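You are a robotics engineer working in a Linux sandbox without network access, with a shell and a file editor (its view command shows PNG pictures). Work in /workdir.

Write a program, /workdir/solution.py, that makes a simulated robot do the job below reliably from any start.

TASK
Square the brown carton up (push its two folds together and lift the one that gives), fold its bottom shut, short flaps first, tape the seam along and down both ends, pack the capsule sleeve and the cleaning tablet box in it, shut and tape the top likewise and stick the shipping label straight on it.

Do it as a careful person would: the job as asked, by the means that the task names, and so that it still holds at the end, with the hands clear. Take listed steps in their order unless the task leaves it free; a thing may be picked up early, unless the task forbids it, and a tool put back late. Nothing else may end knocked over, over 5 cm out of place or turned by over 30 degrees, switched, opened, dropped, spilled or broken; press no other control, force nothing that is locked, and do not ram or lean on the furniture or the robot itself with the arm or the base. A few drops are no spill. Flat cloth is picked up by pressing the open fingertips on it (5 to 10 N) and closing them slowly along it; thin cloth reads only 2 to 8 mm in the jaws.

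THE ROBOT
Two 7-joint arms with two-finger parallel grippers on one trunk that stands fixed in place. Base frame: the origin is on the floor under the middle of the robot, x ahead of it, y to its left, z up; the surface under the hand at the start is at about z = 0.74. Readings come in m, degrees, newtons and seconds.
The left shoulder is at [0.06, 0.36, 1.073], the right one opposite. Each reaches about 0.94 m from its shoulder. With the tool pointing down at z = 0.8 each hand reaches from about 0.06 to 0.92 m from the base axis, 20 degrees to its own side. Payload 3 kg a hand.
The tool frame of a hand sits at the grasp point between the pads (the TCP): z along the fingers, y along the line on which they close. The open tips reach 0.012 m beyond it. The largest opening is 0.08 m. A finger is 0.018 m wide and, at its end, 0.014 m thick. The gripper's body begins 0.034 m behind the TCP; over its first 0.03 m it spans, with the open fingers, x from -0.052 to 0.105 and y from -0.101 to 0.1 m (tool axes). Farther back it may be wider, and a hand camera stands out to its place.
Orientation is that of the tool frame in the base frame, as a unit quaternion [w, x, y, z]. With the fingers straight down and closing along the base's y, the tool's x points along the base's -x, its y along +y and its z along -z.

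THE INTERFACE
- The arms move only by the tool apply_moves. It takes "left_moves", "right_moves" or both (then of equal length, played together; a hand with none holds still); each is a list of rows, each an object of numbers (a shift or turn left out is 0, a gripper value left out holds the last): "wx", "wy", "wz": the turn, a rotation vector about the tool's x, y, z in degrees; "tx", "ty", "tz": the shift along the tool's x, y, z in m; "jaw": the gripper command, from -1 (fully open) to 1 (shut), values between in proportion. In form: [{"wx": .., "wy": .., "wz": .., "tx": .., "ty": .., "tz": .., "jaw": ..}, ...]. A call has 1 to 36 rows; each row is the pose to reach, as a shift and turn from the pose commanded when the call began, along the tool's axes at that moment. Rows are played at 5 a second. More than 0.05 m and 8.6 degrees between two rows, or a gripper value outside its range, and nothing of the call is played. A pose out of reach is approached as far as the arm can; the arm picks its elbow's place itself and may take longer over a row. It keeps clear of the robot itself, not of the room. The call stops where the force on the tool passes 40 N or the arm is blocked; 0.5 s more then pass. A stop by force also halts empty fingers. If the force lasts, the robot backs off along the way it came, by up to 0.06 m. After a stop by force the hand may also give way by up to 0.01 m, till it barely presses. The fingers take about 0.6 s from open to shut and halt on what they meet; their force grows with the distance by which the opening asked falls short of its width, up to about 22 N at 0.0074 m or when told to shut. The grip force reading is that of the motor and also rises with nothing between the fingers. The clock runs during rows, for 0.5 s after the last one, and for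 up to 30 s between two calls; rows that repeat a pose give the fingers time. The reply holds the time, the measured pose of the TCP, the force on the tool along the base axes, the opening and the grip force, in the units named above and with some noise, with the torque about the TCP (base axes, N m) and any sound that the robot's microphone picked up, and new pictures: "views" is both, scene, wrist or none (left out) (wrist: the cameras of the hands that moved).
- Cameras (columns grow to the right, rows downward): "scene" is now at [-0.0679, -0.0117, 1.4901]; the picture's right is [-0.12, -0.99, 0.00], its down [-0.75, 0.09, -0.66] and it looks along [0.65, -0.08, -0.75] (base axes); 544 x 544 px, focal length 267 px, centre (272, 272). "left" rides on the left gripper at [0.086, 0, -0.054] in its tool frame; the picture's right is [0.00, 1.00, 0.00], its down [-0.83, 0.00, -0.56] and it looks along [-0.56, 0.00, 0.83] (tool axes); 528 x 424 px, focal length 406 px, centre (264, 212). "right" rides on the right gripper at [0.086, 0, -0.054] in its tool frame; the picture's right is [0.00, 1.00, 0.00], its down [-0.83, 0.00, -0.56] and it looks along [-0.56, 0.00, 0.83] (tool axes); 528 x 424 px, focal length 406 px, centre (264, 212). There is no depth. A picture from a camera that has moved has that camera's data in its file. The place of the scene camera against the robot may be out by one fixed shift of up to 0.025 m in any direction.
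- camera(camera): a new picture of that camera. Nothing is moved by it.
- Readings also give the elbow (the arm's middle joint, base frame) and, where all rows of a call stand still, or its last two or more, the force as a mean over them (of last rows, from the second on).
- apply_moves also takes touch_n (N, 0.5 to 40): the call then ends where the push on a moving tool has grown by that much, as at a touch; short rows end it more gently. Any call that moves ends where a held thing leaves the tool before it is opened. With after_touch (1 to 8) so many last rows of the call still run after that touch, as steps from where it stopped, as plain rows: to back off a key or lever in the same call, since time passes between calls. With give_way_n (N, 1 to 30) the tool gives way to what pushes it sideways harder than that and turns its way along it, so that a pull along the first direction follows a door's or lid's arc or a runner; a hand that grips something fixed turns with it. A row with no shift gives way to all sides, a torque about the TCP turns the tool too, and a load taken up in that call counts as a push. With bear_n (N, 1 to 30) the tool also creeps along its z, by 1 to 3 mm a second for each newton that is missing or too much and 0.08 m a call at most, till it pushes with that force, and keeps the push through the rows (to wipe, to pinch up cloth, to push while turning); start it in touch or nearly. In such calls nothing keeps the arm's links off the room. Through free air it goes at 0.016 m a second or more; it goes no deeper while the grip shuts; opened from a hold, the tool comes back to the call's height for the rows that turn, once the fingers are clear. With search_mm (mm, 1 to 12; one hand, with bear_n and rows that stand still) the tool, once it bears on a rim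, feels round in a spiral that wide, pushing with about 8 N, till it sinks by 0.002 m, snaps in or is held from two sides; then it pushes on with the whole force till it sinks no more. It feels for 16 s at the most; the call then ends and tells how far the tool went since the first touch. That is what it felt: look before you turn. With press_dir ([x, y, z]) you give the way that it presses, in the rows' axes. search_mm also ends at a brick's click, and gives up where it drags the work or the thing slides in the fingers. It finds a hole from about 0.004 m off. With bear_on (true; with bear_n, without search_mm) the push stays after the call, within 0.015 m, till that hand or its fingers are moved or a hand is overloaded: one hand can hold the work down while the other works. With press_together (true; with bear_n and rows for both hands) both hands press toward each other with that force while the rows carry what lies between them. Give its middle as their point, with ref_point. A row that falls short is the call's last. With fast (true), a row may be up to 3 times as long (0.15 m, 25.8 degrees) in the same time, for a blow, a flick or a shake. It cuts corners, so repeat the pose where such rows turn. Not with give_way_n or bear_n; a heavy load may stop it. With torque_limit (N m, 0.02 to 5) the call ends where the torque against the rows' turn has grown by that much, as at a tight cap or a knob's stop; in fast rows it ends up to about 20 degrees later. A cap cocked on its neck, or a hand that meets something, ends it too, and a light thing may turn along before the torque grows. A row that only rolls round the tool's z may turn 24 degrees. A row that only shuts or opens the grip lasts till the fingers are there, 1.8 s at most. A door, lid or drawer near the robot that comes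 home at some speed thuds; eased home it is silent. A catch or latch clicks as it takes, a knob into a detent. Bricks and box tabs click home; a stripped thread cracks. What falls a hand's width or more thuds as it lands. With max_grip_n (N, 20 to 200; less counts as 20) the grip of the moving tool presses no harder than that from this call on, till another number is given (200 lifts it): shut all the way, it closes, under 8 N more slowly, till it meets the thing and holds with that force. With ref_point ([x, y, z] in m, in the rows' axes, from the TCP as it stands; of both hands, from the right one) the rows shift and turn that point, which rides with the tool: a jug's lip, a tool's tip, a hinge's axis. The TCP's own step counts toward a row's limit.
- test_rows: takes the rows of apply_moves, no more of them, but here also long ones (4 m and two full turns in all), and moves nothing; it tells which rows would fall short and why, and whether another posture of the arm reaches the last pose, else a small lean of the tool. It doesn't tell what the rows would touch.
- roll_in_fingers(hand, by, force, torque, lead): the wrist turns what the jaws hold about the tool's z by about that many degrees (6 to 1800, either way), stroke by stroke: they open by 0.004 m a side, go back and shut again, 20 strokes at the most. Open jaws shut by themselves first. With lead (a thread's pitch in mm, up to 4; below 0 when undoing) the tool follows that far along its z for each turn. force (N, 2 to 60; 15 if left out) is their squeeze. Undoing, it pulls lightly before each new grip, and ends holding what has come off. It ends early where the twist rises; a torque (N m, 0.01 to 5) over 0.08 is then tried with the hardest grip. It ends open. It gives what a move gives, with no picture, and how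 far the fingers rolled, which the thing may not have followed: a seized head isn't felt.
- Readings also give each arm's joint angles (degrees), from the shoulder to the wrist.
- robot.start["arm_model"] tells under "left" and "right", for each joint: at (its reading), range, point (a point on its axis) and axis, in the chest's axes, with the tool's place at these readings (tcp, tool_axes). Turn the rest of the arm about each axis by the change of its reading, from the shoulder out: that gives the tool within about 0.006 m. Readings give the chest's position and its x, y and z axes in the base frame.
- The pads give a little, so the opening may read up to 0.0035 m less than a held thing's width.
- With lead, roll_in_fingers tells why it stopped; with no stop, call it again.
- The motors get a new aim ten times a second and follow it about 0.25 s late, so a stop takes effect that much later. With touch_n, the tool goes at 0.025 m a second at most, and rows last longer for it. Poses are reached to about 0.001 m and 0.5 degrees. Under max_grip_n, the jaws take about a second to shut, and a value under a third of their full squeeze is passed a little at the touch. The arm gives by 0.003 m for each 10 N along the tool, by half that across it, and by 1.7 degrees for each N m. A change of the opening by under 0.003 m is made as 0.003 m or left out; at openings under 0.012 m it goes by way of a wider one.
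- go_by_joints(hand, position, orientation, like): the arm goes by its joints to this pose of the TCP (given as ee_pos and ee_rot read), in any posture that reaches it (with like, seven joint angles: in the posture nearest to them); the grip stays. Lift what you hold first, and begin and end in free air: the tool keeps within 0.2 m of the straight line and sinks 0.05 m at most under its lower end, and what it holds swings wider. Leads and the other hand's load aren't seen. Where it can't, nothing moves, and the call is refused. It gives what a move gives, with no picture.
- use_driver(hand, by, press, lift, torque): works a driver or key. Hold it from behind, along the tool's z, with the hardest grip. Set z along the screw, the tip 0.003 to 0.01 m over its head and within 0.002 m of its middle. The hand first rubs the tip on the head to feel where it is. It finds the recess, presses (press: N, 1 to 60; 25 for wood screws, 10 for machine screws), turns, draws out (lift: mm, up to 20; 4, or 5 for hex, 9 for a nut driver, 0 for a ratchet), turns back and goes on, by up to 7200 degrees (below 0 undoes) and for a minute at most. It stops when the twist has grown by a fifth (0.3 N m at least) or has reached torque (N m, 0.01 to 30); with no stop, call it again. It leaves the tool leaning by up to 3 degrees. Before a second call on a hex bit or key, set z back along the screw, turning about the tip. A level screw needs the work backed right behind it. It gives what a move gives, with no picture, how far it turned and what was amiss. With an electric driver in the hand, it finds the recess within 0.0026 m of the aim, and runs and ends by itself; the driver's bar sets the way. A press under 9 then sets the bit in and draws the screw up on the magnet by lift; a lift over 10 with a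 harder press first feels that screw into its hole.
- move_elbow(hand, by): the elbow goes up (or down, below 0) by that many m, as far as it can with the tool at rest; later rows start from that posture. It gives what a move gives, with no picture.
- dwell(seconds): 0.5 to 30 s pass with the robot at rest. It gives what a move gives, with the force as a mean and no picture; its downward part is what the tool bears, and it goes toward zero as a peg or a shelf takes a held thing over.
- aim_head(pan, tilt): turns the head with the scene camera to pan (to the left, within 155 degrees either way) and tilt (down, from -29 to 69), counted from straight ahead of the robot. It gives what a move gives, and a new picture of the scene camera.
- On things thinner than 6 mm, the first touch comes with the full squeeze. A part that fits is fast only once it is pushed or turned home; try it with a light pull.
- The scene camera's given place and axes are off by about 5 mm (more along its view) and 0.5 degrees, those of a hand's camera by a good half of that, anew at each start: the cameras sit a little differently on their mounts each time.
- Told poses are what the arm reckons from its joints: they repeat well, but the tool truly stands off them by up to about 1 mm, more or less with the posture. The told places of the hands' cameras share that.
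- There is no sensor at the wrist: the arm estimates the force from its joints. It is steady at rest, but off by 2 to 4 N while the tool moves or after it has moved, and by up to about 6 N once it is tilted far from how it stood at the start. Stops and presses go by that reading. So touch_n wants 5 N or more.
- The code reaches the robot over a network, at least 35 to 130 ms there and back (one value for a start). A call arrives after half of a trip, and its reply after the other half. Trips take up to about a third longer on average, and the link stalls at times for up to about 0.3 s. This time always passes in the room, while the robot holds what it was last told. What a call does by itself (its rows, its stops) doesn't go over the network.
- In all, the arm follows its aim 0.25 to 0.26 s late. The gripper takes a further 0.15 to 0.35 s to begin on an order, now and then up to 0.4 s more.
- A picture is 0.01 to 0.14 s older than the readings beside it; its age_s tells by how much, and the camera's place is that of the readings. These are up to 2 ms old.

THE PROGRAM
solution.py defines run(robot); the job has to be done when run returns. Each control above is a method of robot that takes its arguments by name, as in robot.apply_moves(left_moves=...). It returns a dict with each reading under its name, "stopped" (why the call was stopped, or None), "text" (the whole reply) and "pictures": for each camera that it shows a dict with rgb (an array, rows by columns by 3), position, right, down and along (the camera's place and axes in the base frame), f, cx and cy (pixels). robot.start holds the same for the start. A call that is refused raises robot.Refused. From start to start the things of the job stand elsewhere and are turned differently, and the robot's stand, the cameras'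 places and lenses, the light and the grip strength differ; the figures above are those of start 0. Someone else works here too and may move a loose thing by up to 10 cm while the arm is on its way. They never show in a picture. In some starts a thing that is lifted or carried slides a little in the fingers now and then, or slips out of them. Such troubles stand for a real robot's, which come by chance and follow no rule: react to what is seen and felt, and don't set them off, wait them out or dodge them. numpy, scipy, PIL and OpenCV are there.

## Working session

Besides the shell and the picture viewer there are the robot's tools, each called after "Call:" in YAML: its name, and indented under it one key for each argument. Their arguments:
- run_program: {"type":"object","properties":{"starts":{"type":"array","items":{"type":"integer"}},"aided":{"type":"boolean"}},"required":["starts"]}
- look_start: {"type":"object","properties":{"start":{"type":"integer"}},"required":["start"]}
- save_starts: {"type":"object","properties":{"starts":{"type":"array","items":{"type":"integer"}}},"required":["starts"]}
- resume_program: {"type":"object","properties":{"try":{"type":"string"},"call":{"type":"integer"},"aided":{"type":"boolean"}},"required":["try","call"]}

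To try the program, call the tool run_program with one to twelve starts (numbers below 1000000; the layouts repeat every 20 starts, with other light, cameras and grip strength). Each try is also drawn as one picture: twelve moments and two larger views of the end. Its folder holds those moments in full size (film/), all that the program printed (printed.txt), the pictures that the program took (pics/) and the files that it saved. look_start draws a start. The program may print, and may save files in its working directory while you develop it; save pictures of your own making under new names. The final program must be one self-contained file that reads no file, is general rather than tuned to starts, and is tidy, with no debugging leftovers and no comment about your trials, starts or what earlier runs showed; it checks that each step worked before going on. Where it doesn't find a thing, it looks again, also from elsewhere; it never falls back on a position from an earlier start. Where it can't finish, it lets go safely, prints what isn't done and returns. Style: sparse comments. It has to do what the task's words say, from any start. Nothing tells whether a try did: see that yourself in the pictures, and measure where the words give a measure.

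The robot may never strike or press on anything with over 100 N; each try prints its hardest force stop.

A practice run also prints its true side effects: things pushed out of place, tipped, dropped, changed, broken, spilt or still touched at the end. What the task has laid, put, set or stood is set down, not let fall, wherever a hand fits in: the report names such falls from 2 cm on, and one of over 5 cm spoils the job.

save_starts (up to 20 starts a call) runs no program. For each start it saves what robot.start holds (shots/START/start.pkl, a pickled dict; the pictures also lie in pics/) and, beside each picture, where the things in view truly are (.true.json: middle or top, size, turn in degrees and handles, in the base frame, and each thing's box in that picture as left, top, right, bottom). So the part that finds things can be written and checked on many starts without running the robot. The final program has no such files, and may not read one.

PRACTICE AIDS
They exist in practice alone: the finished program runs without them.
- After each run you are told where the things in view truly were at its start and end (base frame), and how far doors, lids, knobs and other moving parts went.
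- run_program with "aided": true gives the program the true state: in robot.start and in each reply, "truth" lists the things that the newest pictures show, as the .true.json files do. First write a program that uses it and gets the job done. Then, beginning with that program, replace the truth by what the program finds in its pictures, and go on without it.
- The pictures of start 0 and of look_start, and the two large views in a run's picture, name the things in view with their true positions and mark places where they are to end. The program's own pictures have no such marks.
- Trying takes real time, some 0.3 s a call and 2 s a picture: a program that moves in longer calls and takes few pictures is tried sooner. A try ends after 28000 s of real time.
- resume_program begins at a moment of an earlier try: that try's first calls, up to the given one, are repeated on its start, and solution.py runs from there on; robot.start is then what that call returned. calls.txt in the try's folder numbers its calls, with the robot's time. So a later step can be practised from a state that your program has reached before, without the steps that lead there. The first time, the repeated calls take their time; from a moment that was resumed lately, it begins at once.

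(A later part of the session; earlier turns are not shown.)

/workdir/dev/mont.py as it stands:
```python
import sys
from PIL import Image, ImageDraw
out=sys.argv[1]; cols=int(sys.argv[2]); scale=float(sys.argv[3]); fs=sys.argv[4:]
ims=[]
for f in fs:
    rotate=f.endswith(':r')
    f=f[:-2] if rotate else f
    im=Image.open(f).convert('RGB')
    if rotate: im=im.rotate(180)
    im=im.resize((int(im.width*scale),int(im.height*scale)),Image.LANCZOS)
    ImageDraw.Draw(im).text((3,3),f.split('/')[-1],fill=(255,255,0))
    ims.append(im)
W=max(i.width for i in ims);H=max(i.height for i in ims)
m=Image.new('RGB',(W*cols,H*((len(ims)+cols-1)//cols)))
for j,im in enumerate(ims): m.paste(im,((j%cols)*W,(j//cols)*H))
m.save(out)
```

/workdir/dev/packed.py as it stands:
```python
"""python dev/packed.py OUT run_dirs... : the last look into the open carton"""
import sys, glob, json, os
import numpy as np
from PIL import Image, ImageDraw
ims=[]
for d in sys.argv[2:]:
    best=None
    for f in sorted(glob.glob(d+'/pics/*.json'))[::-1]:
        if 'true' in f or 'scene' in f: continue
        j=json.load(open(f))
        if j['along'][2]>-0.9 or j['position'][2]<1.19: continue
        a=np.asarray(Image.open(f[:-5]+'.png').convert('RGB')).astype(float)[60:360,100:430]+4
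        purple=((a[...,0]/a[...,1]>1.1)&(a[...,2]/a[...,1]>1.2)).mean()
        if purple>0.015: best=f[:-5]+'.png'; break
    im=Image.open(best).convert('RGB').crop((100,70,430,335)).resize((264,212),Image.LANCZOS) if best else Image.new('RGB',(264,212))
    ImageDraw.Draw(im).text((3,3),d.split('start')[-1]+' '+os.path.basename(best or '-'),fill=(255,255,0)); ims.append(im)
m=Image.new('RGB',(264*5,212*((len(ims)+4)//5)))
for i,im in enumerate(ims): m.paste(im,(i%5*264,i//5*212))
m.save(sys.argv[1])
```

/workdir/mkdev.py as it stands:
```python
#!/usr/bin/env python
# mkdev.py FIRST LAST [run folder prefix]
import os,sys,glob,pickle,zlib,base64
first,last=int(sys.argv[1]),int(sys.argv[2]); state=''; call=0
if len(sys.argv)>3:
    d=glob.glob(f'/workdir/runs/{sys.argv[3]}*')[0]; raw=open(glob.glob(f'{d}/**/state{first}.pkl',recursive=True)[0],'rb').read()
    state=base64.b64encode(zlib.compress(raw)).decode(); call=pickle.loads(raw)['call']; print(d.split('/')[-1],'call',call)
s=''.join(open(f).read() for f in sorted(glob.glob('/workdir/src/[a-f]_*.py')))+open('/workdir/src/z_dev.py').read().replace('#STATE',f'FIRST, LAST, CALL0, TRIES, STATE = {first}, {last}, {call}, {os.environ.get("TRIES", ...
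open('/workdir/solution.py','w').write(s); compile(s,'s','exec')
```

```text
truly, at the start (base frame, m): brown carton middle [0.491, 0.02, 0.742], turned -80.0 degrees; capsule sleeve middle [0.693, -0.049, 0.76], turned -76.0 degrees; brown carton inside top [0.447, 0.012, 0.813], turned -80.0 degrees; cleaning tablet box middle [0.695, -0.27, 0.757], turned 94.0 degrees; shipping label middle [0.661, 0.228, 0.815], turned -123.0 degrees; long dark post middle [0.665, 0.405, 0.832], turned -90.0 degrees; label feeder middle [0.683, 0.214, 0.777], turned -123.0 degrees; brown carton left wall middle [0.486, 0.05, 0.748], turned to 2.0 degrees (shut 90.0, open 0.0); brown carton back wall middle [0.515, -0.118, 0.751], turned to 178.0 degrees (shut 90.0, open 0.0); brass thumb nut middle [0.585, 0.41, 0.75], turned -90.0 degrees; brown carton left top flap middle [0.567, 0.064, 0.748], turned to 0.0 degrees (shut 90.0, open 0.0); long dark post middle [0.665, 0.455, 0.832], turned -90.0 degrees; brown carton back bottom flap middle [0.43, -0.133, 0.751], turned to 0.0 degrees (shut 90.0, open 0.0); brown carton back top flap middle [0.6, -0.103, 0.751], turned to 0.0 degrees (shut 90.0, open 0.0); brown carton left bottom flap middle [0.404, 0.036, 0.748], turned to 0.0 degrees (shut 90.0, open 0.0); red tape gun middle [0.616, -0.435, 0.769], turned -1.0 degrees
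truly, at the end (base frame, m): brown carton middle [0.498, -0.086, 0.792], turned -89.0 degrees; shipping label middle [0.456, -0.089, 0.845], turned -179.0 degrees; pale shelf middle [0.47, 0.52, 0.745], turned -90.0 degrees; long dark post middle [0.665, 0.405, 0.832], turned -90.0 degrees; folded orange t-shirt middle [0.571, -0.636, 0.791], turned -90.0 degrees; brass thumb nut middle [0.585, 0.41, 0.75], turned -90.0 degrees; long dark post middle [0.665, 0.455, 0.832], turned -90.0 degrees; brown carton right top flap middle [0.428, -0.153, 0.839], turned to 89.9 degrees (shut 90.0, open 0.0); brown carton right wall middle [0.428, -0.189, 0.792], turned to 89.8 degrees (shut 90.0, open 0.0); brass thumb nut middle [0.585, 0.465, 0.75], turned -90.0 degrees; folded orange t-shirt middle [0.572, -0.64, 0.771], turned -89.0 degrees; red tape gun middle [0.618, -0.435, 0.769], turned -1.0 degrees; folded orange t-shirt middle [0.57, -0.634, 0.75], turned -91.0 degrees; short pale post middle [0.665, 0.555, 0.818], turned -90.0 degrees; brown carton back top flap middle [0.39, -0.088, 0.843], turned to 90.2 degrees (shut 90.0, open 0.0); post rack middle [0.665, 0.48, 0.758], turned -90.0 degrees
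truly, parts that move: brown carton left wall turns from 90 (shut) to 0 (open) degrees: 2 at the start, 2 to 132.5 on the way, 89.8 at the end; brown carton back wall turns from 90 (shut) to 0 (open) degrees: 178 at the start, 47.5 to 178 on the way, 90.2 at the end; brown carton left top flap turns from 90 (shut) to 0 (open) degrees: 0 at the start, 0 to 136 on the way, 89.9 at the end; brown carton back bottom flap turns from 90 (shut) to 0 (open) degrees: 0 at the start, 0 to 90.4 on the way, 90 at the end; brown carton back top flap turns from 90 (shut) to 0 (open) degrees: 0 at the start, -111.9 to 90.3 on the way, 90.2 at the end; brown carton left bottom flap turns from 90 (shut) to 0 (open) degrees: 0 at the start, 0 to 151 on the way, 89.7 at the end; brown carton front top flap turns from 90 (shut) to 0 (open) degrees: 0 at the start, -111.4 to 90.3 on the way, 90.2 at the end; brown carton front bottom flap turns from 90 (shut) to 0 (open) degrees: 0 at the start, 0 to 90.4 on the way, 90 at the end
The job is done.

start 15013: the program ran to its end; ended at 995 s after 388 calls; force stops 0; side effects: cleaning tablet box was let fall 3 cm into its place; picture: runs/192_start15013/film.png
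truly, at the start (base frame, m): capsule sleeve middle [0.613, -0.055, 0.76], turned -119.0 degrees; brown carton inside top [0.347, -0.037, 0.813], turned -100.0 degrees; cleaning tablet box middle [0.622, -0.233, 0.757], turned -96.0 degrees; shipping label middle [0.516, 0.185, 0.815], turned -80.0 degrees; label feeder middle [0.542, 0.19, 0.777], turned -80.0 degrees; long dark post middle [0.565, 0.355, 0.832], turned -90.0 degrees; brown carton left top flap middle [0.478, -0.03, 0.748], turned to 0.0 degrees (shut 90.0, open 0.0); brown carton left wall middle [0.397, -0.015, 0.748], turned to 2.0 degrees (shut 90.0, open 0.0); red tape gun middle [0.429, -0.45, 0.769], turned 16.0 degrees; brown carton front top flap middle [0.476, -0.06, 0.742], turned to 0.0 degrees (shut 90.0, open 0.0); long dark post middle [0.565, 0.405, 0.832], turned -90.0 degrees; brown carton back top flap middle [0.451, -0.198, 0.751], turned to 0.0 degrees (shut 90.0, open 0.0); brown carton left bottom flap middle [0.316, 0.0, 0.748], turned to 0.0 degrees (shut 90.0, open 0.0); brass thumb nut middle [0.485, 0.36, 0.75], turned -90.0 degrees; brown carton front bottom flap middle [0.306, -0.029, 0.742], turned to 0.0 degrees (shut 90.0, open 0.0); brown carton back wall middle [0.366, -0.182, 0.751], turned to 178.0 degrees (shut 90.0, open 0.0)
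truly, at the end (base frame, m): brown carton middle [0.504, -0.157, 0.792], turned -96.0 degrees; shipping label middle [0.46, -0.148, 0.845], turned -5.0 degrees; long dark post middle [0.565, 0.355, 0.832], turned -90.0 degrees; long dark post middle [0.565, 0.405, 0.832], turned -90.0 degrees; red tape gun middle [0.429, -0.45, 0.769], turned 17.0 degrees; short pale post middle [0.565, 0.455, 0.818], turned -90.0 degrees; brass thumb nut middle [0.485, 0.36, 0.75], turned -90.0 degrees; brown carton right top flap middle [0.426, -0.216, 0.839], turned to 89.9 degrees (shut 90.0, open 0.0); brass thumb nut middle [0.485, 0.415, 0.75], turned -90.0 degrees; pale shelf middle [0.37, 0.47, 0.745], turned -90.0 degrees; brown carton right wall middle [0.423, -0.252, 0.792], turned to 89.8 degrees (shut 90.0, open 0.0); short pale post middle [0.565, 0.505, 0.818], turned -90.0 degrees; folded orange t-shirt middle [0.471, -0.685, 0.791], turned -90.0 degrees; post rack middle [0.565, 0.43, 0.758], turned -90.0 degrees; label feeder middle [0.542, 0.19, 0.777], turned -80.0 degrees; folded orange t-shirt middle [0.472, -0.69, 0.771], turned -89.0 degrees
truly, parts that move: brown carton left top flap turns from 90 (shut) to 0 (open) degrees: 0 at the start, 0 to 134.9 on the way, 89.9 at the end; brown carton left wall turns from 90 (shut) to 0 (open) degrees: 2 at the start, 2 to 132.6 on the way, 89.8 at the end; brown carton front top flap turns from 90 (shut) to 0 (open) degrees: 0 at the start, -112 to 90.3 on the way, 90.3 at the end; brown carton back top flap turns from 90 (shut) to 0 (open) degrees: 0 at the start, -112 to 90.4 on the way, 90.3 at the end; brown carton left bottom flap turns from 90 (shut) to 0 (open) degrees: 0 at the start, 0 to 150 on the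 way, 89.7 at the end; brown carton front bottom flap turns from 90 (shut) to 0 (open) degrees: 0 at the start, 0 to 90.4 on the way, 90 at the end; brown carton back wall turns from 90 (shut) to 0 (open) degrees: 178 at the start, 47.4 to 178 on the way, 90.2 at the end; brown carton back bottom flap turns from 90 (shut) to 0 (open) degrees: 0 at the start, 0 to 90.4 on the way, 90 at the end
The job is done.

start 15014: the program ran to its end; ended at 948 s after 363 calls; force stops 0; side effects: capsule sleeve was let fall 2 cm into its place; picture: runs/192_start15014/film.png
truly, at the start (base frame, m): brown carton middle [0.445, -0.05, 0.742], turned -90.0 degrees; capsule sleeve middle [0.65, -0.02, 0.76], turned -87.0 degrees; brown carton inside top [0.4, -0.05, 0.813], turned -90.0 degrees; cleaning tablet box middle [0.61, -0.207, 0.757], turned 77.0 degrees; shipping label middle [0.595, 0.21, 0.815], turned -90.0 degrees; label feeder middle [0.621, 0.21, 0.777], turned -90.0 degrees; long dark post middle [0.615, 0.405, 0.832], turned -90.0 degrees; brown carton back top flap middle [0.531, -0.19, 0.751], turned to 0.0 degrees (shut 90.0, open 0.0); brown carton back wall middle [0.445, -0.19, 0.751], turned to 178.0 degrees (shut 90.0, open 0.0); long dark post middle [0.615, 0.455, 0.832], turned -90.0 degrees; brown carton back bottom flap middle [0.359, -0.19, 0.751], turned to 0.0 degrees (shut 90.0, open 0.0); brass thumb nut middle [0.535, 0.41, 0.75], turned -90.0 degrees; brown carton front top flap middle [0.531, -0.05, 0.742], turned to 0.0 degrees (shut 90.0, open 0.0); brown carton left top flap middle [0.527, -0.02, 0.748], turned to 0.0 degrees (shut 90.0, open 0.0); red tape gun middle [0.509, -0.426, 0.769], turned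 10.0 degrees; brown carton left wall middle [0.445, -0.02, 0.748], turned to 2.0 degrees (shut 90.0, open 0.0)
truly, at the end (base frame, m): brown carton middle [0.496, -0.096, 0.792], turned -94.0 degrees; shipping label middle [0.451, -0.093, 0.845], turned -4.0 degrees; long dark post middle [0.615, 0.405, 0.832], turned -90.0 degrees; red tape gun middle [0.511, -0.425, 0.769], turned 10.0 degrees; long dark post middle [0.615, 0.455, 0.832], turned -90.0 degrees; folded orange t-shirt middle [0.522, -0.635, 0.791], turned -90.0 degrees; pale shelf middle [0.42, 0.52, 0.745], turned -90.0 degrees; folded orange t-shirt middle [0.522, -0.64, 0.771], turned -89.0 degrees; short pale post middle [0.615, 0.505, 0.818], turned -90.0 degrees; brown carton right top flap middle [0.42, -0.158, 0.839], turned to 90.0 degrees (shut 90.0, open 0.0); brown carton right wall middle [0.417, -0.193, 0.792], turned to 89.8 degrees (shut 90.0, open 0.0); folded orange t-shirt middle [0.521, -0.633, 0.75], turned -91.0 degrees; short pale post middle [0.615, 0.555, 0.818], turned -90.0 degrees; label feeder middle [0.621, 0.21, 0.777], turned -90.0 degrees; post rack middle [0.615, 0.48, 0.758], turned -90.0 degrees; small carafe middle [0.445, 0.665, 0.774], turned -90.0 degrees
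truly, parts that move: brown carton back top flap turns from 90 (shut) to 0 (open) degrees: 0 at the start, -111 to 90.3 on the way, 90.3 at the end; brown carton back wall turns from 90 (shut) to 0 (open) degrees: 178 at the start, 47.3 to 178 on the way, 90.2 at the end; brown carton back bottom flap turns from 90 (shut) to 0 (open) degrees: 0 at the start, 0 to 90.4 on the way, 90 at the end; brown carton front top flap turns from 90 (shut) to 0 (open) degrees: 0 at the start, -112.5 to 90.3 on the way, 90.3 at the end; brown carton left top flap turns from 90 (shut) to 0 (open) degrees: 0 at the start, 0 to 135 on the way, 90 at the end; brown carton left wall turns from 90 (shut) to 0 (open) degrees: 2 at the start, 2 to 132.7 on the way, 89.8 at the end; brown carton left bottom flap turns from 90 (shut) to 0 (open) degrees: 0 at the start, 0 to 146.8 on the way, 89.7 at the end; brown carton right wall turns from 90 (shut) to 0 (open) degrees: 2 at the start, 2 to 89.8 on the way, 89.8 at the end
The job is done.

start 15015: the program ran to its end; ended at 1277 s after 542 calls; force stops 1, the hardest at 40 N; side effects: cleaning tablet box was let fall 3 cm into its place; picture: runs/192_start15015/film.png
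truly, at the start (base frame, m): capsule sleeve middle [0.592, -0.025, 0.76], turned -98.0 degrees; brown carton inside top [0.351, -0.081, 0.813], turned -100.0 degrees; cleaning tablet box middle [0.608, -0.246, 0.757], turned 132.0 degrees; shipping label middle [0.494, 0.165, 0.815], turned -65.0 degrees; red tape gun middle [0.436, -0.408, 0.769], turned 2.0 degrees; brown carton back top flap middle [0.456, -0.242, 0.751], turned to 0.0 degrees (shut 90.0, open 0.0); leaflet middle [0.79, -0.16, 0.873], turned -87.0 degrees; label feeder middle [0.518, 0.176, 0.777], turned -65.0 degrees; brown carton back wall middle [0.37, -0.227, 0.751], turned to 178.0 degrees (shut 90.0, open 0.0); brown carton left top flap middle [0.481, -0.073, 0.748], turned to 0.0 degrees (shut 90.0, open 0.0); long dark post middle [0.565, 0.405, 0.832], turned -90.0 degrees; brown carton left wall middle [0.4, -0.059, 0.748], turned to 2.0 degrees (shut 90.0, open 0.0); brown carton back bottom flap middle [0.285, -0.212, 0.751], turned to 0.0 degrees (shut 90.0, open 0.0); folded orange t-shirt middle [0.472, -0.635, 0.791], turned -90.0 degrees; long dark post middle [0.565, 0.455, 0.832], turned -90.0 degrees; folded orange t-shirt middle [0.472, -0.64, 0.771], turned -89.0 degrees
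truly, at the end (base frame, m): brown carton middle [0.484, -0.152, 0.792], turned -92.0 degrees; shipping label middle [0.439, -0.147, 0.845], turned -2.0 degrees; long dark post middle [0.565, 0.405, 0.832], turned -90.0 degrees; long dark post middle [0.565, 0.455, 0.832], turned -90.0 degrees; red tape gun middle [0.438, -0.407, 0.769], turned 2.0 degrees; brown carton right top flap middle [0.409, -0.216, 0.839], turned to 90.0 degrees (shut 90.0, open 0.0); brass thumb nut middle [0.485, 0.41, 0.75], turned -90.0 degrees; folded orange t-shirt middle [0.472, -0.635, 0.791], turned -90.0 degrees; brown carton right wall middle [0.408, -0.251, 0.792], turned to 89.7 degrees (shut 90.0, open 0.0); short pale post middle [0.565, 0.505, 0.818], turned -90.0 degrees; brass thumb nut middle [0.485, 0.465, 0.75], turned -90.0 degrees; folded orange t-shirt middle [0.472, -0.64, 0.771], turned -89.0 degrees; pale shelf middle [0.37, 0.52, 0.745], turned -90.0 degrees; label feeder middle [0.518, 0.176, 0.777], turned -65.0 degrees; folded orange t-shirt middle [0.471, -0.633, 0.75], turned -91.0 degrees; short pale post middle [0.565, 0.555, 0.818], turned -90.0 degrees
truly, parts that move: brown carton back top flap turns from 90 (shut) to 0 (open) degrees: 0 at the start, -110.7 to 90.4 on the way, 90.3 at the end; brown carton back wall turns from 90 (shut) to 0 (open) degrees: 178 at the start, 46.2 to 178 on the way, 90.3 at the end; brown carton left top flap turns from 90 (shut) to 0 (open) degrees: 0 at the start, 0 to 134.1 on the way, 90 at the end; brown carton left wall turns from 90 (shut) to 0 (open) degrees: 2 at the start, 2 to 133.8 on the way, 89.7 at the end; brown carton back bottom flap turns from 90 (shut) to 0 (open) degrees: 0 at the start, 0 to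 90.4 on the way, 90 at the end; brown carton right bottom flap turns from 90 (shut) to 0 (open) degrees: -0 at the start, -0 to 151.3 on the way, 89.7 at the end; brown carton right wall turns from 90 (shut) to 0 (open) degrees: 2 at the start, 2 to 90.4 on the way, 89.7 at the end; brown carton right top flap turns from 90 (shut) to 0 (open) degrees: -0 at the start, -0.2 to 90 on the way, 90 at the end
Trouble in the step 'tape the bottom': the arm was stopped: stopped in row 4 (right hand): the held thing left the tool; the commanded pose is now the measured one
Trouble in the step 'tape the top': the tape doesn't run down both ends
The job is done.

start 15016: the program ran to its end; ended at 1165 s after 469 calls; force stops 0; side effects: capsule sleeve was let fall 2 cm into its place; picture: runs/192_start15016/film.png
truly, at the start (base frame, m): brown carton middle [0.503, 0.011, 0.742], turned -110.0 degrees; capsule sleeve middle [0.713, 0.102, 0.76], turned 95.0 degrees; brown carton inside top [0.461, 0.026, 0.813], turned -110.0 degrees; cleaning tablet box middle [0.661, -0.162, 0.757], turned -107.0 degrees; shipping label middle [0.593, 0.273, 0.815], turned -94.0 degrees; red tape gun middle [0.551, -0.324, 0.769], turned -9.0 degrees; label feeder middle [0.619, 0.272, 0.777], turned -94.0 degrees; brown carton right top flap middle [0.522, -0.177, 0.744], turned to -0.0 degrees (shut 90.0, open 0.0); brown carton back top flap middle [0.536, -0.15, 0.751], turned to 0.0 degrees (shut 90.0, open 0.0); brown carton back wall middle [0.455, -0.121, 0.751], turned to 178.0 degrees (shut 90.0, open 0.0); long dark post middle [0.665, 0.455, 0.832], turned -90.0 degrees; long dark post middle [0.665, 0.505, 0.832], turned -90.0 degrees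; brass thumb nut middle [0.585, 0.46, 0.75], turned -90.0 degrees; brown carton left bottom flap middle [0.435, 0.067, 0.748], turned to 0.0 degrees (shut 90.0, open 0.0); brown carton back bottom flap middle [0.374, -0.092, 0.751], turned to 0.0 degrees (shut 90.0, open 0.0); brown carton front top flap middle [0.584, -0.019, 0.742], turned to 0.0 degrees (shut 90.0, open 0.0)
truly, at the end (base frame, m): brown carton middle [0.5, -0.055, 0.792], turned -96.0 degrees; shipping label middle [0.458, -0.047, 0.845], turned -6.0 degrees; folded orange t-shirt middle [0.572, -0.585, 0.791], turned -90.0 degrees; folded orange t-shirt middle [0.572, -0.59, 0.771], turned -89.0 degrees; long dark post middle [0.665, 0.455, 0.832], turned -90.0 degrees; red tape gun middle [0.555, -0.323, 0.769], turned -9.0 degrees; label feeder middle [0.619, 0.272, 0.777], turned -94.0 degrees; folded orange t-shirt middle [0.571, -0.583, 0.75], turned -91.0 degrees; pale shelf middle [0.47, 0.57, 0.745], turned -90.0 degrees; brown carton left top flap middle [0.436, 0.019, 0.839], turned to 89.9 degrees (shut 90.0, open 0.0); brown carton left wall middle [0.44, 0.054, 0.792], turned to 89.8 degrees (shut 90.0, open 0.0); brown carton right wall middle [0.417, -0.148, 0.792], turned to 89.8 degrees (shut 90.0, open 0.0); brown carton right top flap middle [0.421, -0.113, 0.839], turned to 89.9 degrees (shut 90.0, open 0.0); short pale post middle [0.665, 0.555, 0.818], turned -90.0 degrees
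truly, parts that move: brown carton right top flap turns from 90 (shut) to 0 (open) degrees: -0 at the start, -0.3 to 89.9 on the way, 89.9 at the end; brown carton back top flap turns from 90 (shut) to 0 (open) degrees: 0 at the start, -111.9 to 90.2 on the way, 90.1 at the end; brown carton back wall turns from 90 (shut) to 0 (open) degrees: 178 at the start, 47.7 to 178 on the way, 90.2 at the end; brown carton left bottom flap turns from 90 (shut) to 0 (open) degrees: 0 at the start, 0 to 154 on the way, 89.7 at the end; brown carton back bottom flap turns from 90 (shut) to 0 (open) degrees: 0 at the start, 0 to 90.4 on the way, 90 at the end; brown carton front top flap turns from 90 (shut) to 0 (open) degrees: 0 at the start, -110.7 to 90.2 on the way, 90.2 at the end; brown carton left wall turns from 90 (shut) to 0 (open) degrees: 2 at the start, 2 to 132.3 on the way, 89.8 at the end; brown carton front bottom flap turns from 90 (shut) to 0 (open) degrees: 0 at the start, 0 to 90.4 on the way, 90 at the end
Trouble in the step 'tape the top': the tape didn't take
The job is done.

start 15017: the program ran to its end; ended at 1075 s after 446 calls; force stops 0; side effects: capsule sleeve was let fall 2 cm into its place; cleaning tablet box was let fall 3 cm into its place; picture: runs/192_start15017/film.png
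truly, at the start (base frame, m): brown carton middle [0.425, -0.057, 0.742], turned -89.0 degrees; capsule sleeve middle [0.513, 0.145, 0.76], turned -5.0 degrees; brown carton inside top [0.38, -0.058, 0.813], turned -89.0 degrees; cleaning tablet box middle [0.627, -0.128, 0.757], turned -57.0 degrees; shipping label middle [0.696, 0.254, 0.815], turned -62.0 degrees; brown carton back top flap middle [0.514, -0.195, 0.751], turned to 0.0 degrees (shut 90.0, open 0.0); long dark post middle [0.615, 0.455, 0.832], turned -90.0 degrees; label feeder middle [0.719, 0.267, 0.777], turned -62.0 degrees; brown carton back wall middle [0.428, -0.197, 0.751], turned to 178.0 degrees (shut 90.0, open 0.0); red tape gun middle [0.583, -0.387, 0.769], turned -3.0 degrees; brown carton left top flap middle [0.506, -0.025, 0.748], turned to 0.0 degrees (shut 90.0, open 0.0); brass thumb nut middle [0.535, 0.46, 0.75], turned -90.0 degrees; brown carton front top flap middle [0.511, -0.055, 0.742], turned to 0.0 degrees (shut 90.0, open 0.0); long dark post middle [0.615, 0.505, 0.832], turned -90.0 degrees; brown carton left wall middle [0.424, -0.027, 0.748], turned to 2.0 degrees (shut 90.0, open 0.0); leaflet middle [0.807, -0.064, 0.873], turned -95.0 degrees
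truly, at the end (base frame, m): brown carton middle [0.503, -0.101, 0.792], turned -92.0 degrees; shipping label middle [0.461, -0.106, 0.845], turned 179.0 degrees; folded orange t-shirt middle [0.522, -0.585, 0.791], turned -90.0 degrees; long dark post middle [0.615, 0.455, 0.832], turned -90.0 degrees; folded orange t-shirt middle [0.522, -0.59, 0.771], turned -89.0 degrees; long dark post middle [0.615, 0.505, 0.832], turned -90.0 degrees; brass thumb nut middle [0.535, 0.46, 0.75], turned -90.0 degrees; folded orange t-shirt middle [0.521, -0.583, 0.75], turned -91.0 degrees; brown carton right top flap middle [0.429, -0.165, 0.839], turned to 90.0 degrees (shut 90.0, open 0.0); brown carton right wall middle [0.427, -0.201, 0.792], turned to 89.8 degrees (shut 90.0, open 0.0); red tape gun middle [0.585, -0.384, 0.769], turned -3.0 degrees; brass thumb nut middle [0.535, 0.515, 0.75], turned -90.0 degrees; pale shelf middle [0.42, 0.57, 0.745], turned -90.0 degrees; short pale post middle [0.615, 0.555, 0.818], turned -90.0 degrees; post rack middle [0.615, 0.53, 0.758], turned -90.0 degrees; brown carton back top flap middle [0.395, -0.098, 0.843], turned to 90.3 degrees (shut 90.0, open 0.0)
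truly, parts that move: brown carton back top flap turns from 90 (shut) to 0 (open) degrees: 0 at the start, -111.6 to 90.3 on the way, 90.3 at the end; brown carton back wall turns from 90 (shut) to 0 (open) degrees: 178 at the start, 47.4 to 178 on the way, 90.2 at the end; brown carton left top flap turns from 90 (shut) to 0 (open) degrees: 0 at the start, 0 to 135.6 on the way, 90 at the end; brown carton front top flap turns from 90 (shut) to 0 (open) degrees: 0 at the start, -112 to 90.3 on the way, 90.3 at the end; brown carton left wall turns from 90 (shut) to 0 (open) degrees: 2 at the start, 2 to 132.6 on the way, 89.8 at the end; brown carton back bottom flap turns from 90 (shut) to 0 (open) degrees: 0 at the start, 0 to 90.4 on the way, 90 at the end; brown carton left bottom flap turns from 90 (shut) to 0 (open) degrees: 0 at the start, 0 to 149.7 on the way, 89.7 at the end; brown carton right wall turns from 90 (shut) to 0 (open) degrees: 2 at the start, 2 to 89.9 on the way, 89.8 at the end
Trouble in the step 'tape the top': the tape doesn't run down both ends
The job is done.

start 15018: the program ran to its end; ended at 995 s after 385 calls; force stops 0; side effects: cleaning tablet box was let fall 3 cm into its place; picture: runs/192_start15018/film.png
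truly, at the start (base frame, m): capsule sleeve middle [0.475, 0.128, 0.76], turned 164.0 degrees; brown carton inside top [0.435, -0.134, 0.813], turned -84.0 degrees; cleaning tablet box middle [0.711, -0.261, 0.757], turned 133.0 degrees; shipping label middle [0.664, 0.19, 0.815], turned -90.0 degrees; label feeder middle [0.69, 0.19, 0.777], turned -90.0 degrees; long dark post middle [0.665, 0.355, 0.832], turned -90.0 degrees; brown carton left top flap middle [0.558, -0.09, 0.748], turned to 0.0 degrees (shut 90.0, open 0.0); brown carton back wall middle [0.495, -0.268, 0.751], turned to 178.0 degrees (shut 90.0, open 0.0); brown carton back top flap middle [0.581, -0.259, 0.751], turned to 0.0 degrees (shut 90.0, open 0.0); brown carton back bottom flap middle [0.409, -0.277, 0.751], turned to 0.0 degrees (shut 90.0, open 0.0); long dark post middle [0.665, 0.405, 0.832], turned -90.0 degrees; red tape gun middle [0.602, -0.477, 0.769], turned -1.0 degrees; brown carton front top flap middle [0.566, -0.119, 0.742], turned to 0.0 degrees (shut 90.0, open 0.0); brass thumb nut middle [0.585, 0.36, 0.75], turned -90.0 degrees; brown carton left wall middle [0.477, -0.099, 0.748], turned to 2.0 degrees (shut 90.0, open 0.0); brass thumb nut middle [0.585, 0.415, 0.75], turned -90.0 degrees
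truly, at the end (base frame, m): brown carton middle [0.538, -0.173, 0.792], turned -93.0 degrees; shipping label middle [0.495, -0.166, 0.845], turned -3.0 degrees; brown carton right top flap middle [0.463, -0.235, 0.839], turned to 90.0 degrees (shut 90.0, open 0.0); brown carton right wall middle [0.461, -0.271, 0.792], turned to 89.8 degrees (shut 90.0, open 0.0); pale shelf middle [0.47, 0.47, 0.745], turned -90.0 degrees; long dark post middle [0.665, 0.355, 0.832], turned -90.0 degrees; long dark post middle [0.665, 0.405, 0.832], turned -90.0 degrees; brown carton back top flap middle [0.431, -0.167, 0.843], turned to 90.3 degrees (shut 90.0, open 0.0); brass thumb nut middle [0.585, 0.36, 0.75], turned -90.0 degrees; brass thumb nut middle [0.585, 0.415, 0.75], turned -90.0 degrees; brown carton front top flap middle [0.503, -0.171, 0.843], turned to 90.3 degrees (shut 90.0, open 0.0); red tape gun middle [0.603, -0.478, 0.769], turned 0.0 degrees; short pale post middle [0.665, 0.455, 0.818], turned -90.0 degrees; folded orange t-shirt middle [0.572, -0.685, 0.791], turned -90.0 degrees; brown carton back wall middle [0.395, -0.165, 0.792], turned to 90.2 degrees (shut 90.0, open 0.0); small carafe middle [0.495, 0.615, 0.774], turned -90.0 degrees
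truly, parts that move: brown carton left top flap turns from 90 (shut) to 0 (open) degrees: 0 at the start, -1.1 to 135.4 on the way, 90 at the end; brown carton back wall turns from 90 (shut) to 0 (open) degrees: 178 at the start, 47.7 to 178 on the way, 90.2 at the end; brown carton back top flap turns from 90 (shut) to 0 (open) degrees: 0 at the start, -111.2 to 90.3 on the way, 90.3 at the end; brown carton back bottom flap turns from 90 (shut) to 0 (open) degrees: 0 at the start, 0 to 90.4 on the way, 90 at the end; brown carton front top flap turns from 90 (shut) to 0 (open) degrees: 0 at the start, -111.3 to 90.3 on the way, 90.3 at the end; brown carton left wall turns from 90 (shut) to 0 (open) degrees: 2 at the start, 2 to 132.3 on the way, 89.8 at the end; brown carton front bottom flap turns from 90 (shut) to 0 (open) degrees: 0 at the start, 0 to 90.4 on the way, 90 at the end; brown carton left bottom flap turns from 90 (shut) to 0 (open) degrees: 0 at the start, 0 to 150.8 on the way, 89.7 at the end
The job is done.

start 15019: the program ran to its end; ended at 947 s after 376 calls; force stops 1, the hardest at 40 N; side effects: capsule sleeve was let fall 2 cm into its place; picture: runs/192_start15019/film.png
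truly, at the start (base frame, m): capsule sleeve middle [0.706, 0.147, 0.76], turned -70.0 degrees; brown carton inside top [0.446, 0.037, 0.813], turned -67.0 degrees; cleaning tablet box middle [0.697, -0.166, 0.757], turned 49.0 degrees; shipping label middle [0.539, 0.261, 0.815], turned -57.0 degrees; red tape gun middle [0.576, -0.333, 0.769], turned 3.0 degrees; brown carton back bottom flap middle [0.463, -0.108, 0.751], turned to 0.0 degrees (shut 90.0, open 0.0); long dark post middle [0.665, 0.505, 0.832], turned -90.0 degrees; brown carton back wall middle [0.543, -0.074, 0.751], turned to 178.0 degrees (shut 90.0, open 0.0); label feeder middle [0.561, 0.275, 0.777], turned -57.0 degrees; long dark post middle [0.665, 0.555, 0.832], turned -90.0 degrees; brown carton back top flap middle [0.622, -0.04, 0.751], turned to 0.0 degrees (shut 90.0, open 0.0); brass thumb nut middle [0.585, 0.51, 0.75], turned -90.0 degrees; short pale post middle [0.665, 0.605, 0.818], turned -90.0 degrees; brown carton front bottom flap middle [0.408, 0.02, 0.742], turned to 0.0 degrees (shut 90.0, open 0.0); brass thumb nut middle [0.585, 0.565, 0.75], turned -90.0 degrees; brown carton left bottom flap middle [0.399, 0.05, 0.748], turned to 0.0 degrees (shut 90.0, open 0.0)
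truly, at the end (base frame, m): brown carton middle [0.492, -0.061, 0.792], turned -89.0 degrees; shipping label middle [0.45, -0.067, 0.845], turned -179.0 degrees; folded orange t-shirt middle [0.572, -0.535, 0.791], turned -90.0 degrees; label feeder middle [0.561, 0.275, 0.777], turned -57.0 degrees; folded orange t-shirt middle [0.572, -0.54, 0.771], turned -89.0 degrees; folded orange t-shirt middle [0.571, -0.533, 0.75], turned -91.0 degrees; red tape gun middle [0.578, -0.333, 0.769], turned 3.0 degrees; long dark post middle [0.665, 0.505, 0.832], turned -90.0 degrees; brown carton right top flap middle [0.421, -0.128, 0.839], turned to 90.0 degrees (shut 90.0, open 0.0); brass thumb nut middle [0.585, 0.51, 0.75], turned -90.0 degrees; brown carton right wall middle [0.421, -0.164, 0.792], turned to 89.8 degrees (shut 90.0, open 0.0); long dark post middle [0.665, 0.555, 0.832], turned -90.0 degrees; pale shelf middle [0.47, 0.62, 0.745], turned -90.0 degrees; brown carton left wall middle [0.419, 0.04, 0.792], turned to 89.8 degrees (shut 90.0, open 0.0); brown carton left top flap middle [0.419, 0.004, 0.839], turned to 90.0 degrees (shut 90.0, open 0.0); brass thumb nut middle [0.585, 0.565, 0.75], turned -90.0 degrees
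truly, parts that move: brown carton back bottom flap turns from 90 (shut) to 0 (open) degrees: 0 at the start, 0 to 90.4 on the way, 90 at the end; brown carton back wall turns from 90 (shut) to 0 (open) degrees: 178 at the start, 48 to 178 on the way, 90.2 at the end; brown carton back top flap turns from 90 (shut) to 0 (open) degrees: 0 at the start, -112.1 to 90.3 on the way, 90.3 at the end; brown carton front bottom flap turns from 90 (shut) to 0 (open) degrees: 0 at the start, 0 to 90.4 on the way, 90 at the end; brown carton left bottom flap turns from 90 (shut) to 0 (open) degrees: 0 at the start, 0 to 156.1 on the way, 89.7 at the end; brown carton left top flap turns from 90 (shut) to 0 (open) degrees: 0 at the start, 0 to 135.6 on the way, 90 at the end; brown carton left wall turns from 90 (shut) to 0 (open) degrees: 2 at the start, 2 to 132 on the way, 89.8 at the end; brown carton front top flap turns from 90 (shut) to 0 (open) degrees: 0 at the start, -111 to 90.4 on the way, 90.3 at the end
Trouble in the step 'pack the tablet box': the arm was stopped: stopped in row 1 (right hand): the force on the tool passed its limit at 40 N (the readings are from after the stop); the commanded pose is now the measured one
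The job is done.
```

```bash
cd /workdir && python dev/ends.py /tmp/e1.png runs/192_start1501[0-4] && python dev/ends.py /tmp/e2.png runs/192_start1501[5-9] && python dev/packed.py /tmp/p.png runs/192_start1501* && python dev/mont.py /tmp/l.png 5 0.45 $(for d in runs/192_start1501*; do ls $d/pics/*.png | tail -3 | head -1; done)
```

```text
(no output)
```

View /tmp/e1.png

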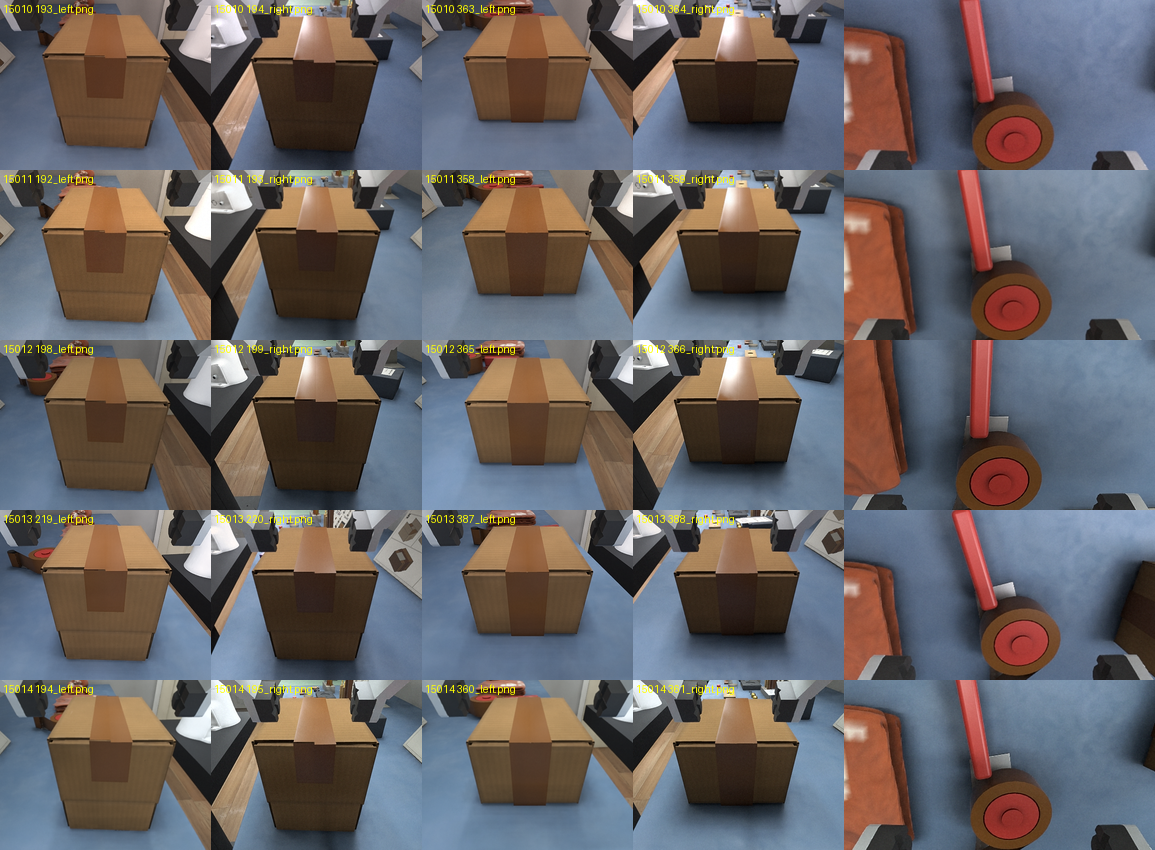

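View /tmp/e2.png

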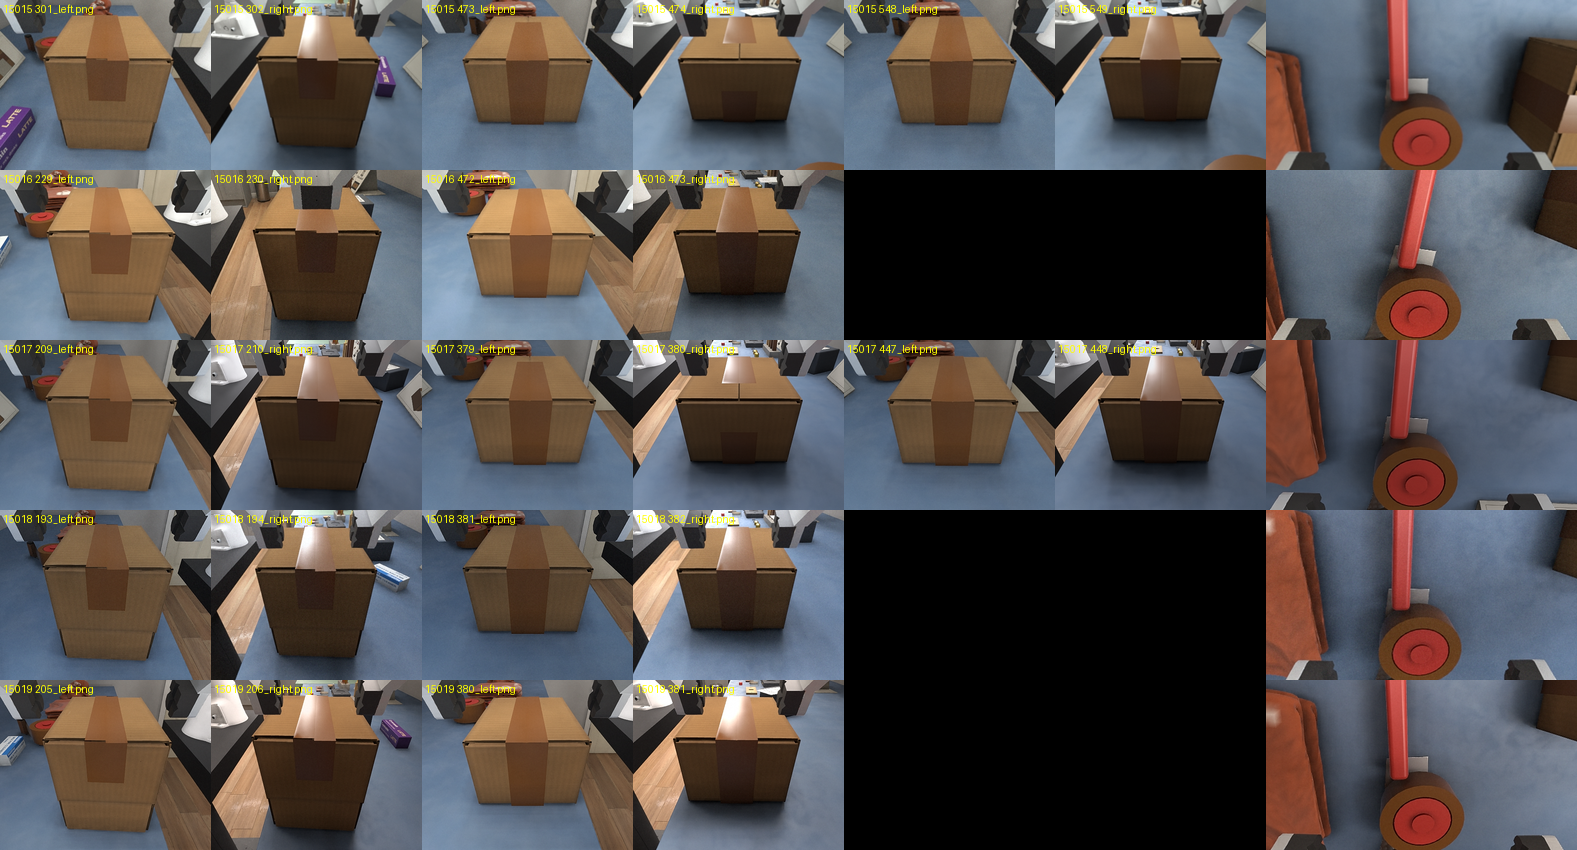

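View /tmp/p.png

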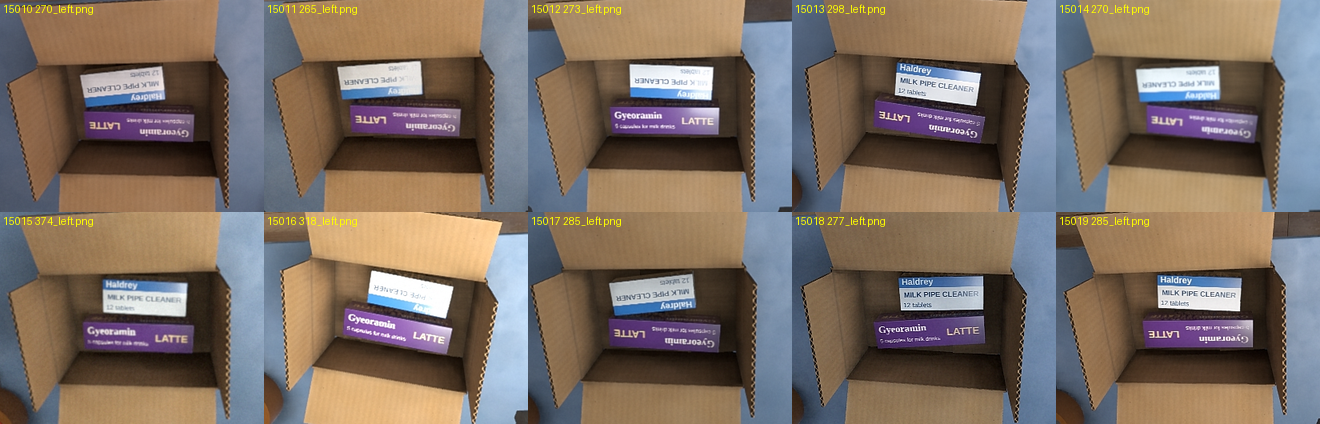

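View /tmp/l.png

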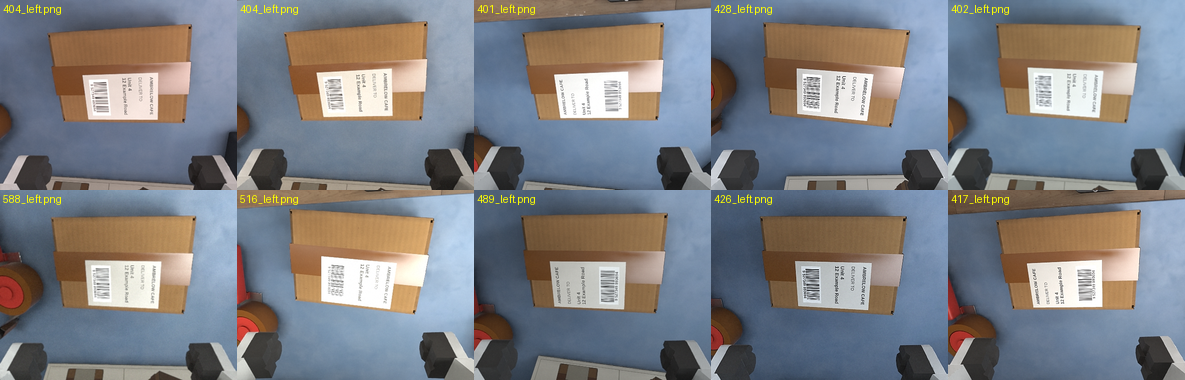

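```bash
cd /workdir
python - <<'E'
import glob
for d in sorted(glob.glob('/workdir/runs/182_*')+glob.glob('/workdir/runs/189_*')+glob.glob('/workdir/runs/192_*')):
    L=[l.split() for l in open(d+'/calls.txt') if l[0].isdigit()]; t=[float(l[1]) for l in L]
    dt=[b-a for a,b in zip(t,t[1:])]; runs=[]; n=0
    for i,x in enumerate(dt):
        if 0.7<x<1.25 and L[i+1][3]=='apply_moves': n+=1
        else:
            if n>=4 and t[i]>250: runs.append((int(t[i]),n,[round(v,1) for v in dt[i-n-3:i-n]],[round(v,1) for v in dt[i:i+4]]))
            n=0
    print(d[-5:],'SHORT' if 'both ends' in open(d+'/printed.txt').read() else '     ',[(r[0],r[1]) for r in runs])
E
grep -n "^def gun_pose" -A12 final_v15.py; ./mkdev.py 14 15 189_start14005
```

```text
13010       [(365, 9), (780, 10)]
13011       [(434, 12), (853, 11)]
13012       [(483, 6), (896, 4), (902, 7)]
13013 SHORT [(425, 9), (855, 11), (990, 12)]
13014       []
13015       [(414, 5), (885, 12)]
13016       [(358, 11), (777, 12)]
13017       []
13018 SHORT [(900, 7)]
13019       [(793, 8)]
14000       [(399, 8), (822, 9)]
14001       [(396, 6), (806, 9)]
14002       [(414, 9), (845, 9)]
14003       [(804, 11)]
14004       [(569, 11), (1171, 12)]
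14005       [(374, 10), (794, 9)]
14006       [(411, 7), (826, 12)]
14007       [(406, 4), (411, 6), (895, 15)]
14008       [(392, 6), (870, 10)]
14009       [(257, 6), (505, 7), (918, 11)]
14005       [(371, 8), (786, 10)]
15010       [(362, 10), (771, 10)]
15011       [(749, 12)]
15012       [(367, 11), (789, 10)]
15013       [(404, 6), (827, 12)]
15014       [(360, 10), (773, 11)]
15015 SHORT [(546, 4), (1103, 11)]
15016       [(378, 6), (991, 10)]
15017 SHORT [(778, 10), (906, 5), (911, 4)]
15018       [(818, 13)]
15019       [(365, 4), (788, 13)]
738:def gun_pose(z, along, up, pitch=-85, slid=0.0):
739-    """The roller's axis lies over the seam at y = along, `up` above the carton's top."""
740-    x = rot(X, -pitch) @ -Y
741-    gun = np.column_stack([x, np.cross(X, x), X])
742-    return V(0, along, z + HALF[2] + up) + gun @ (GUN_GRIP - GUN_ROLLER - slid * X), gun @ GUN_TOOL
743-
744-
745-def gun_detour(z):
746-    """From the right, behind the hand that holds the flaps, to the left end wall."""
747-    ways = [(V(x, y, 1.065), rot(Y, a) @ GUN_TOOL) for x, y, a in ((0.12, -0.28, 45), (0.11, 0.07, 45), (0.06, 0.16, 62))]
748-    return ways + [gun_pose(z, 0.15, 0), gun_pose(z, 0.138, -0.045)]
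749-
750-
189_start14005 call 320
```

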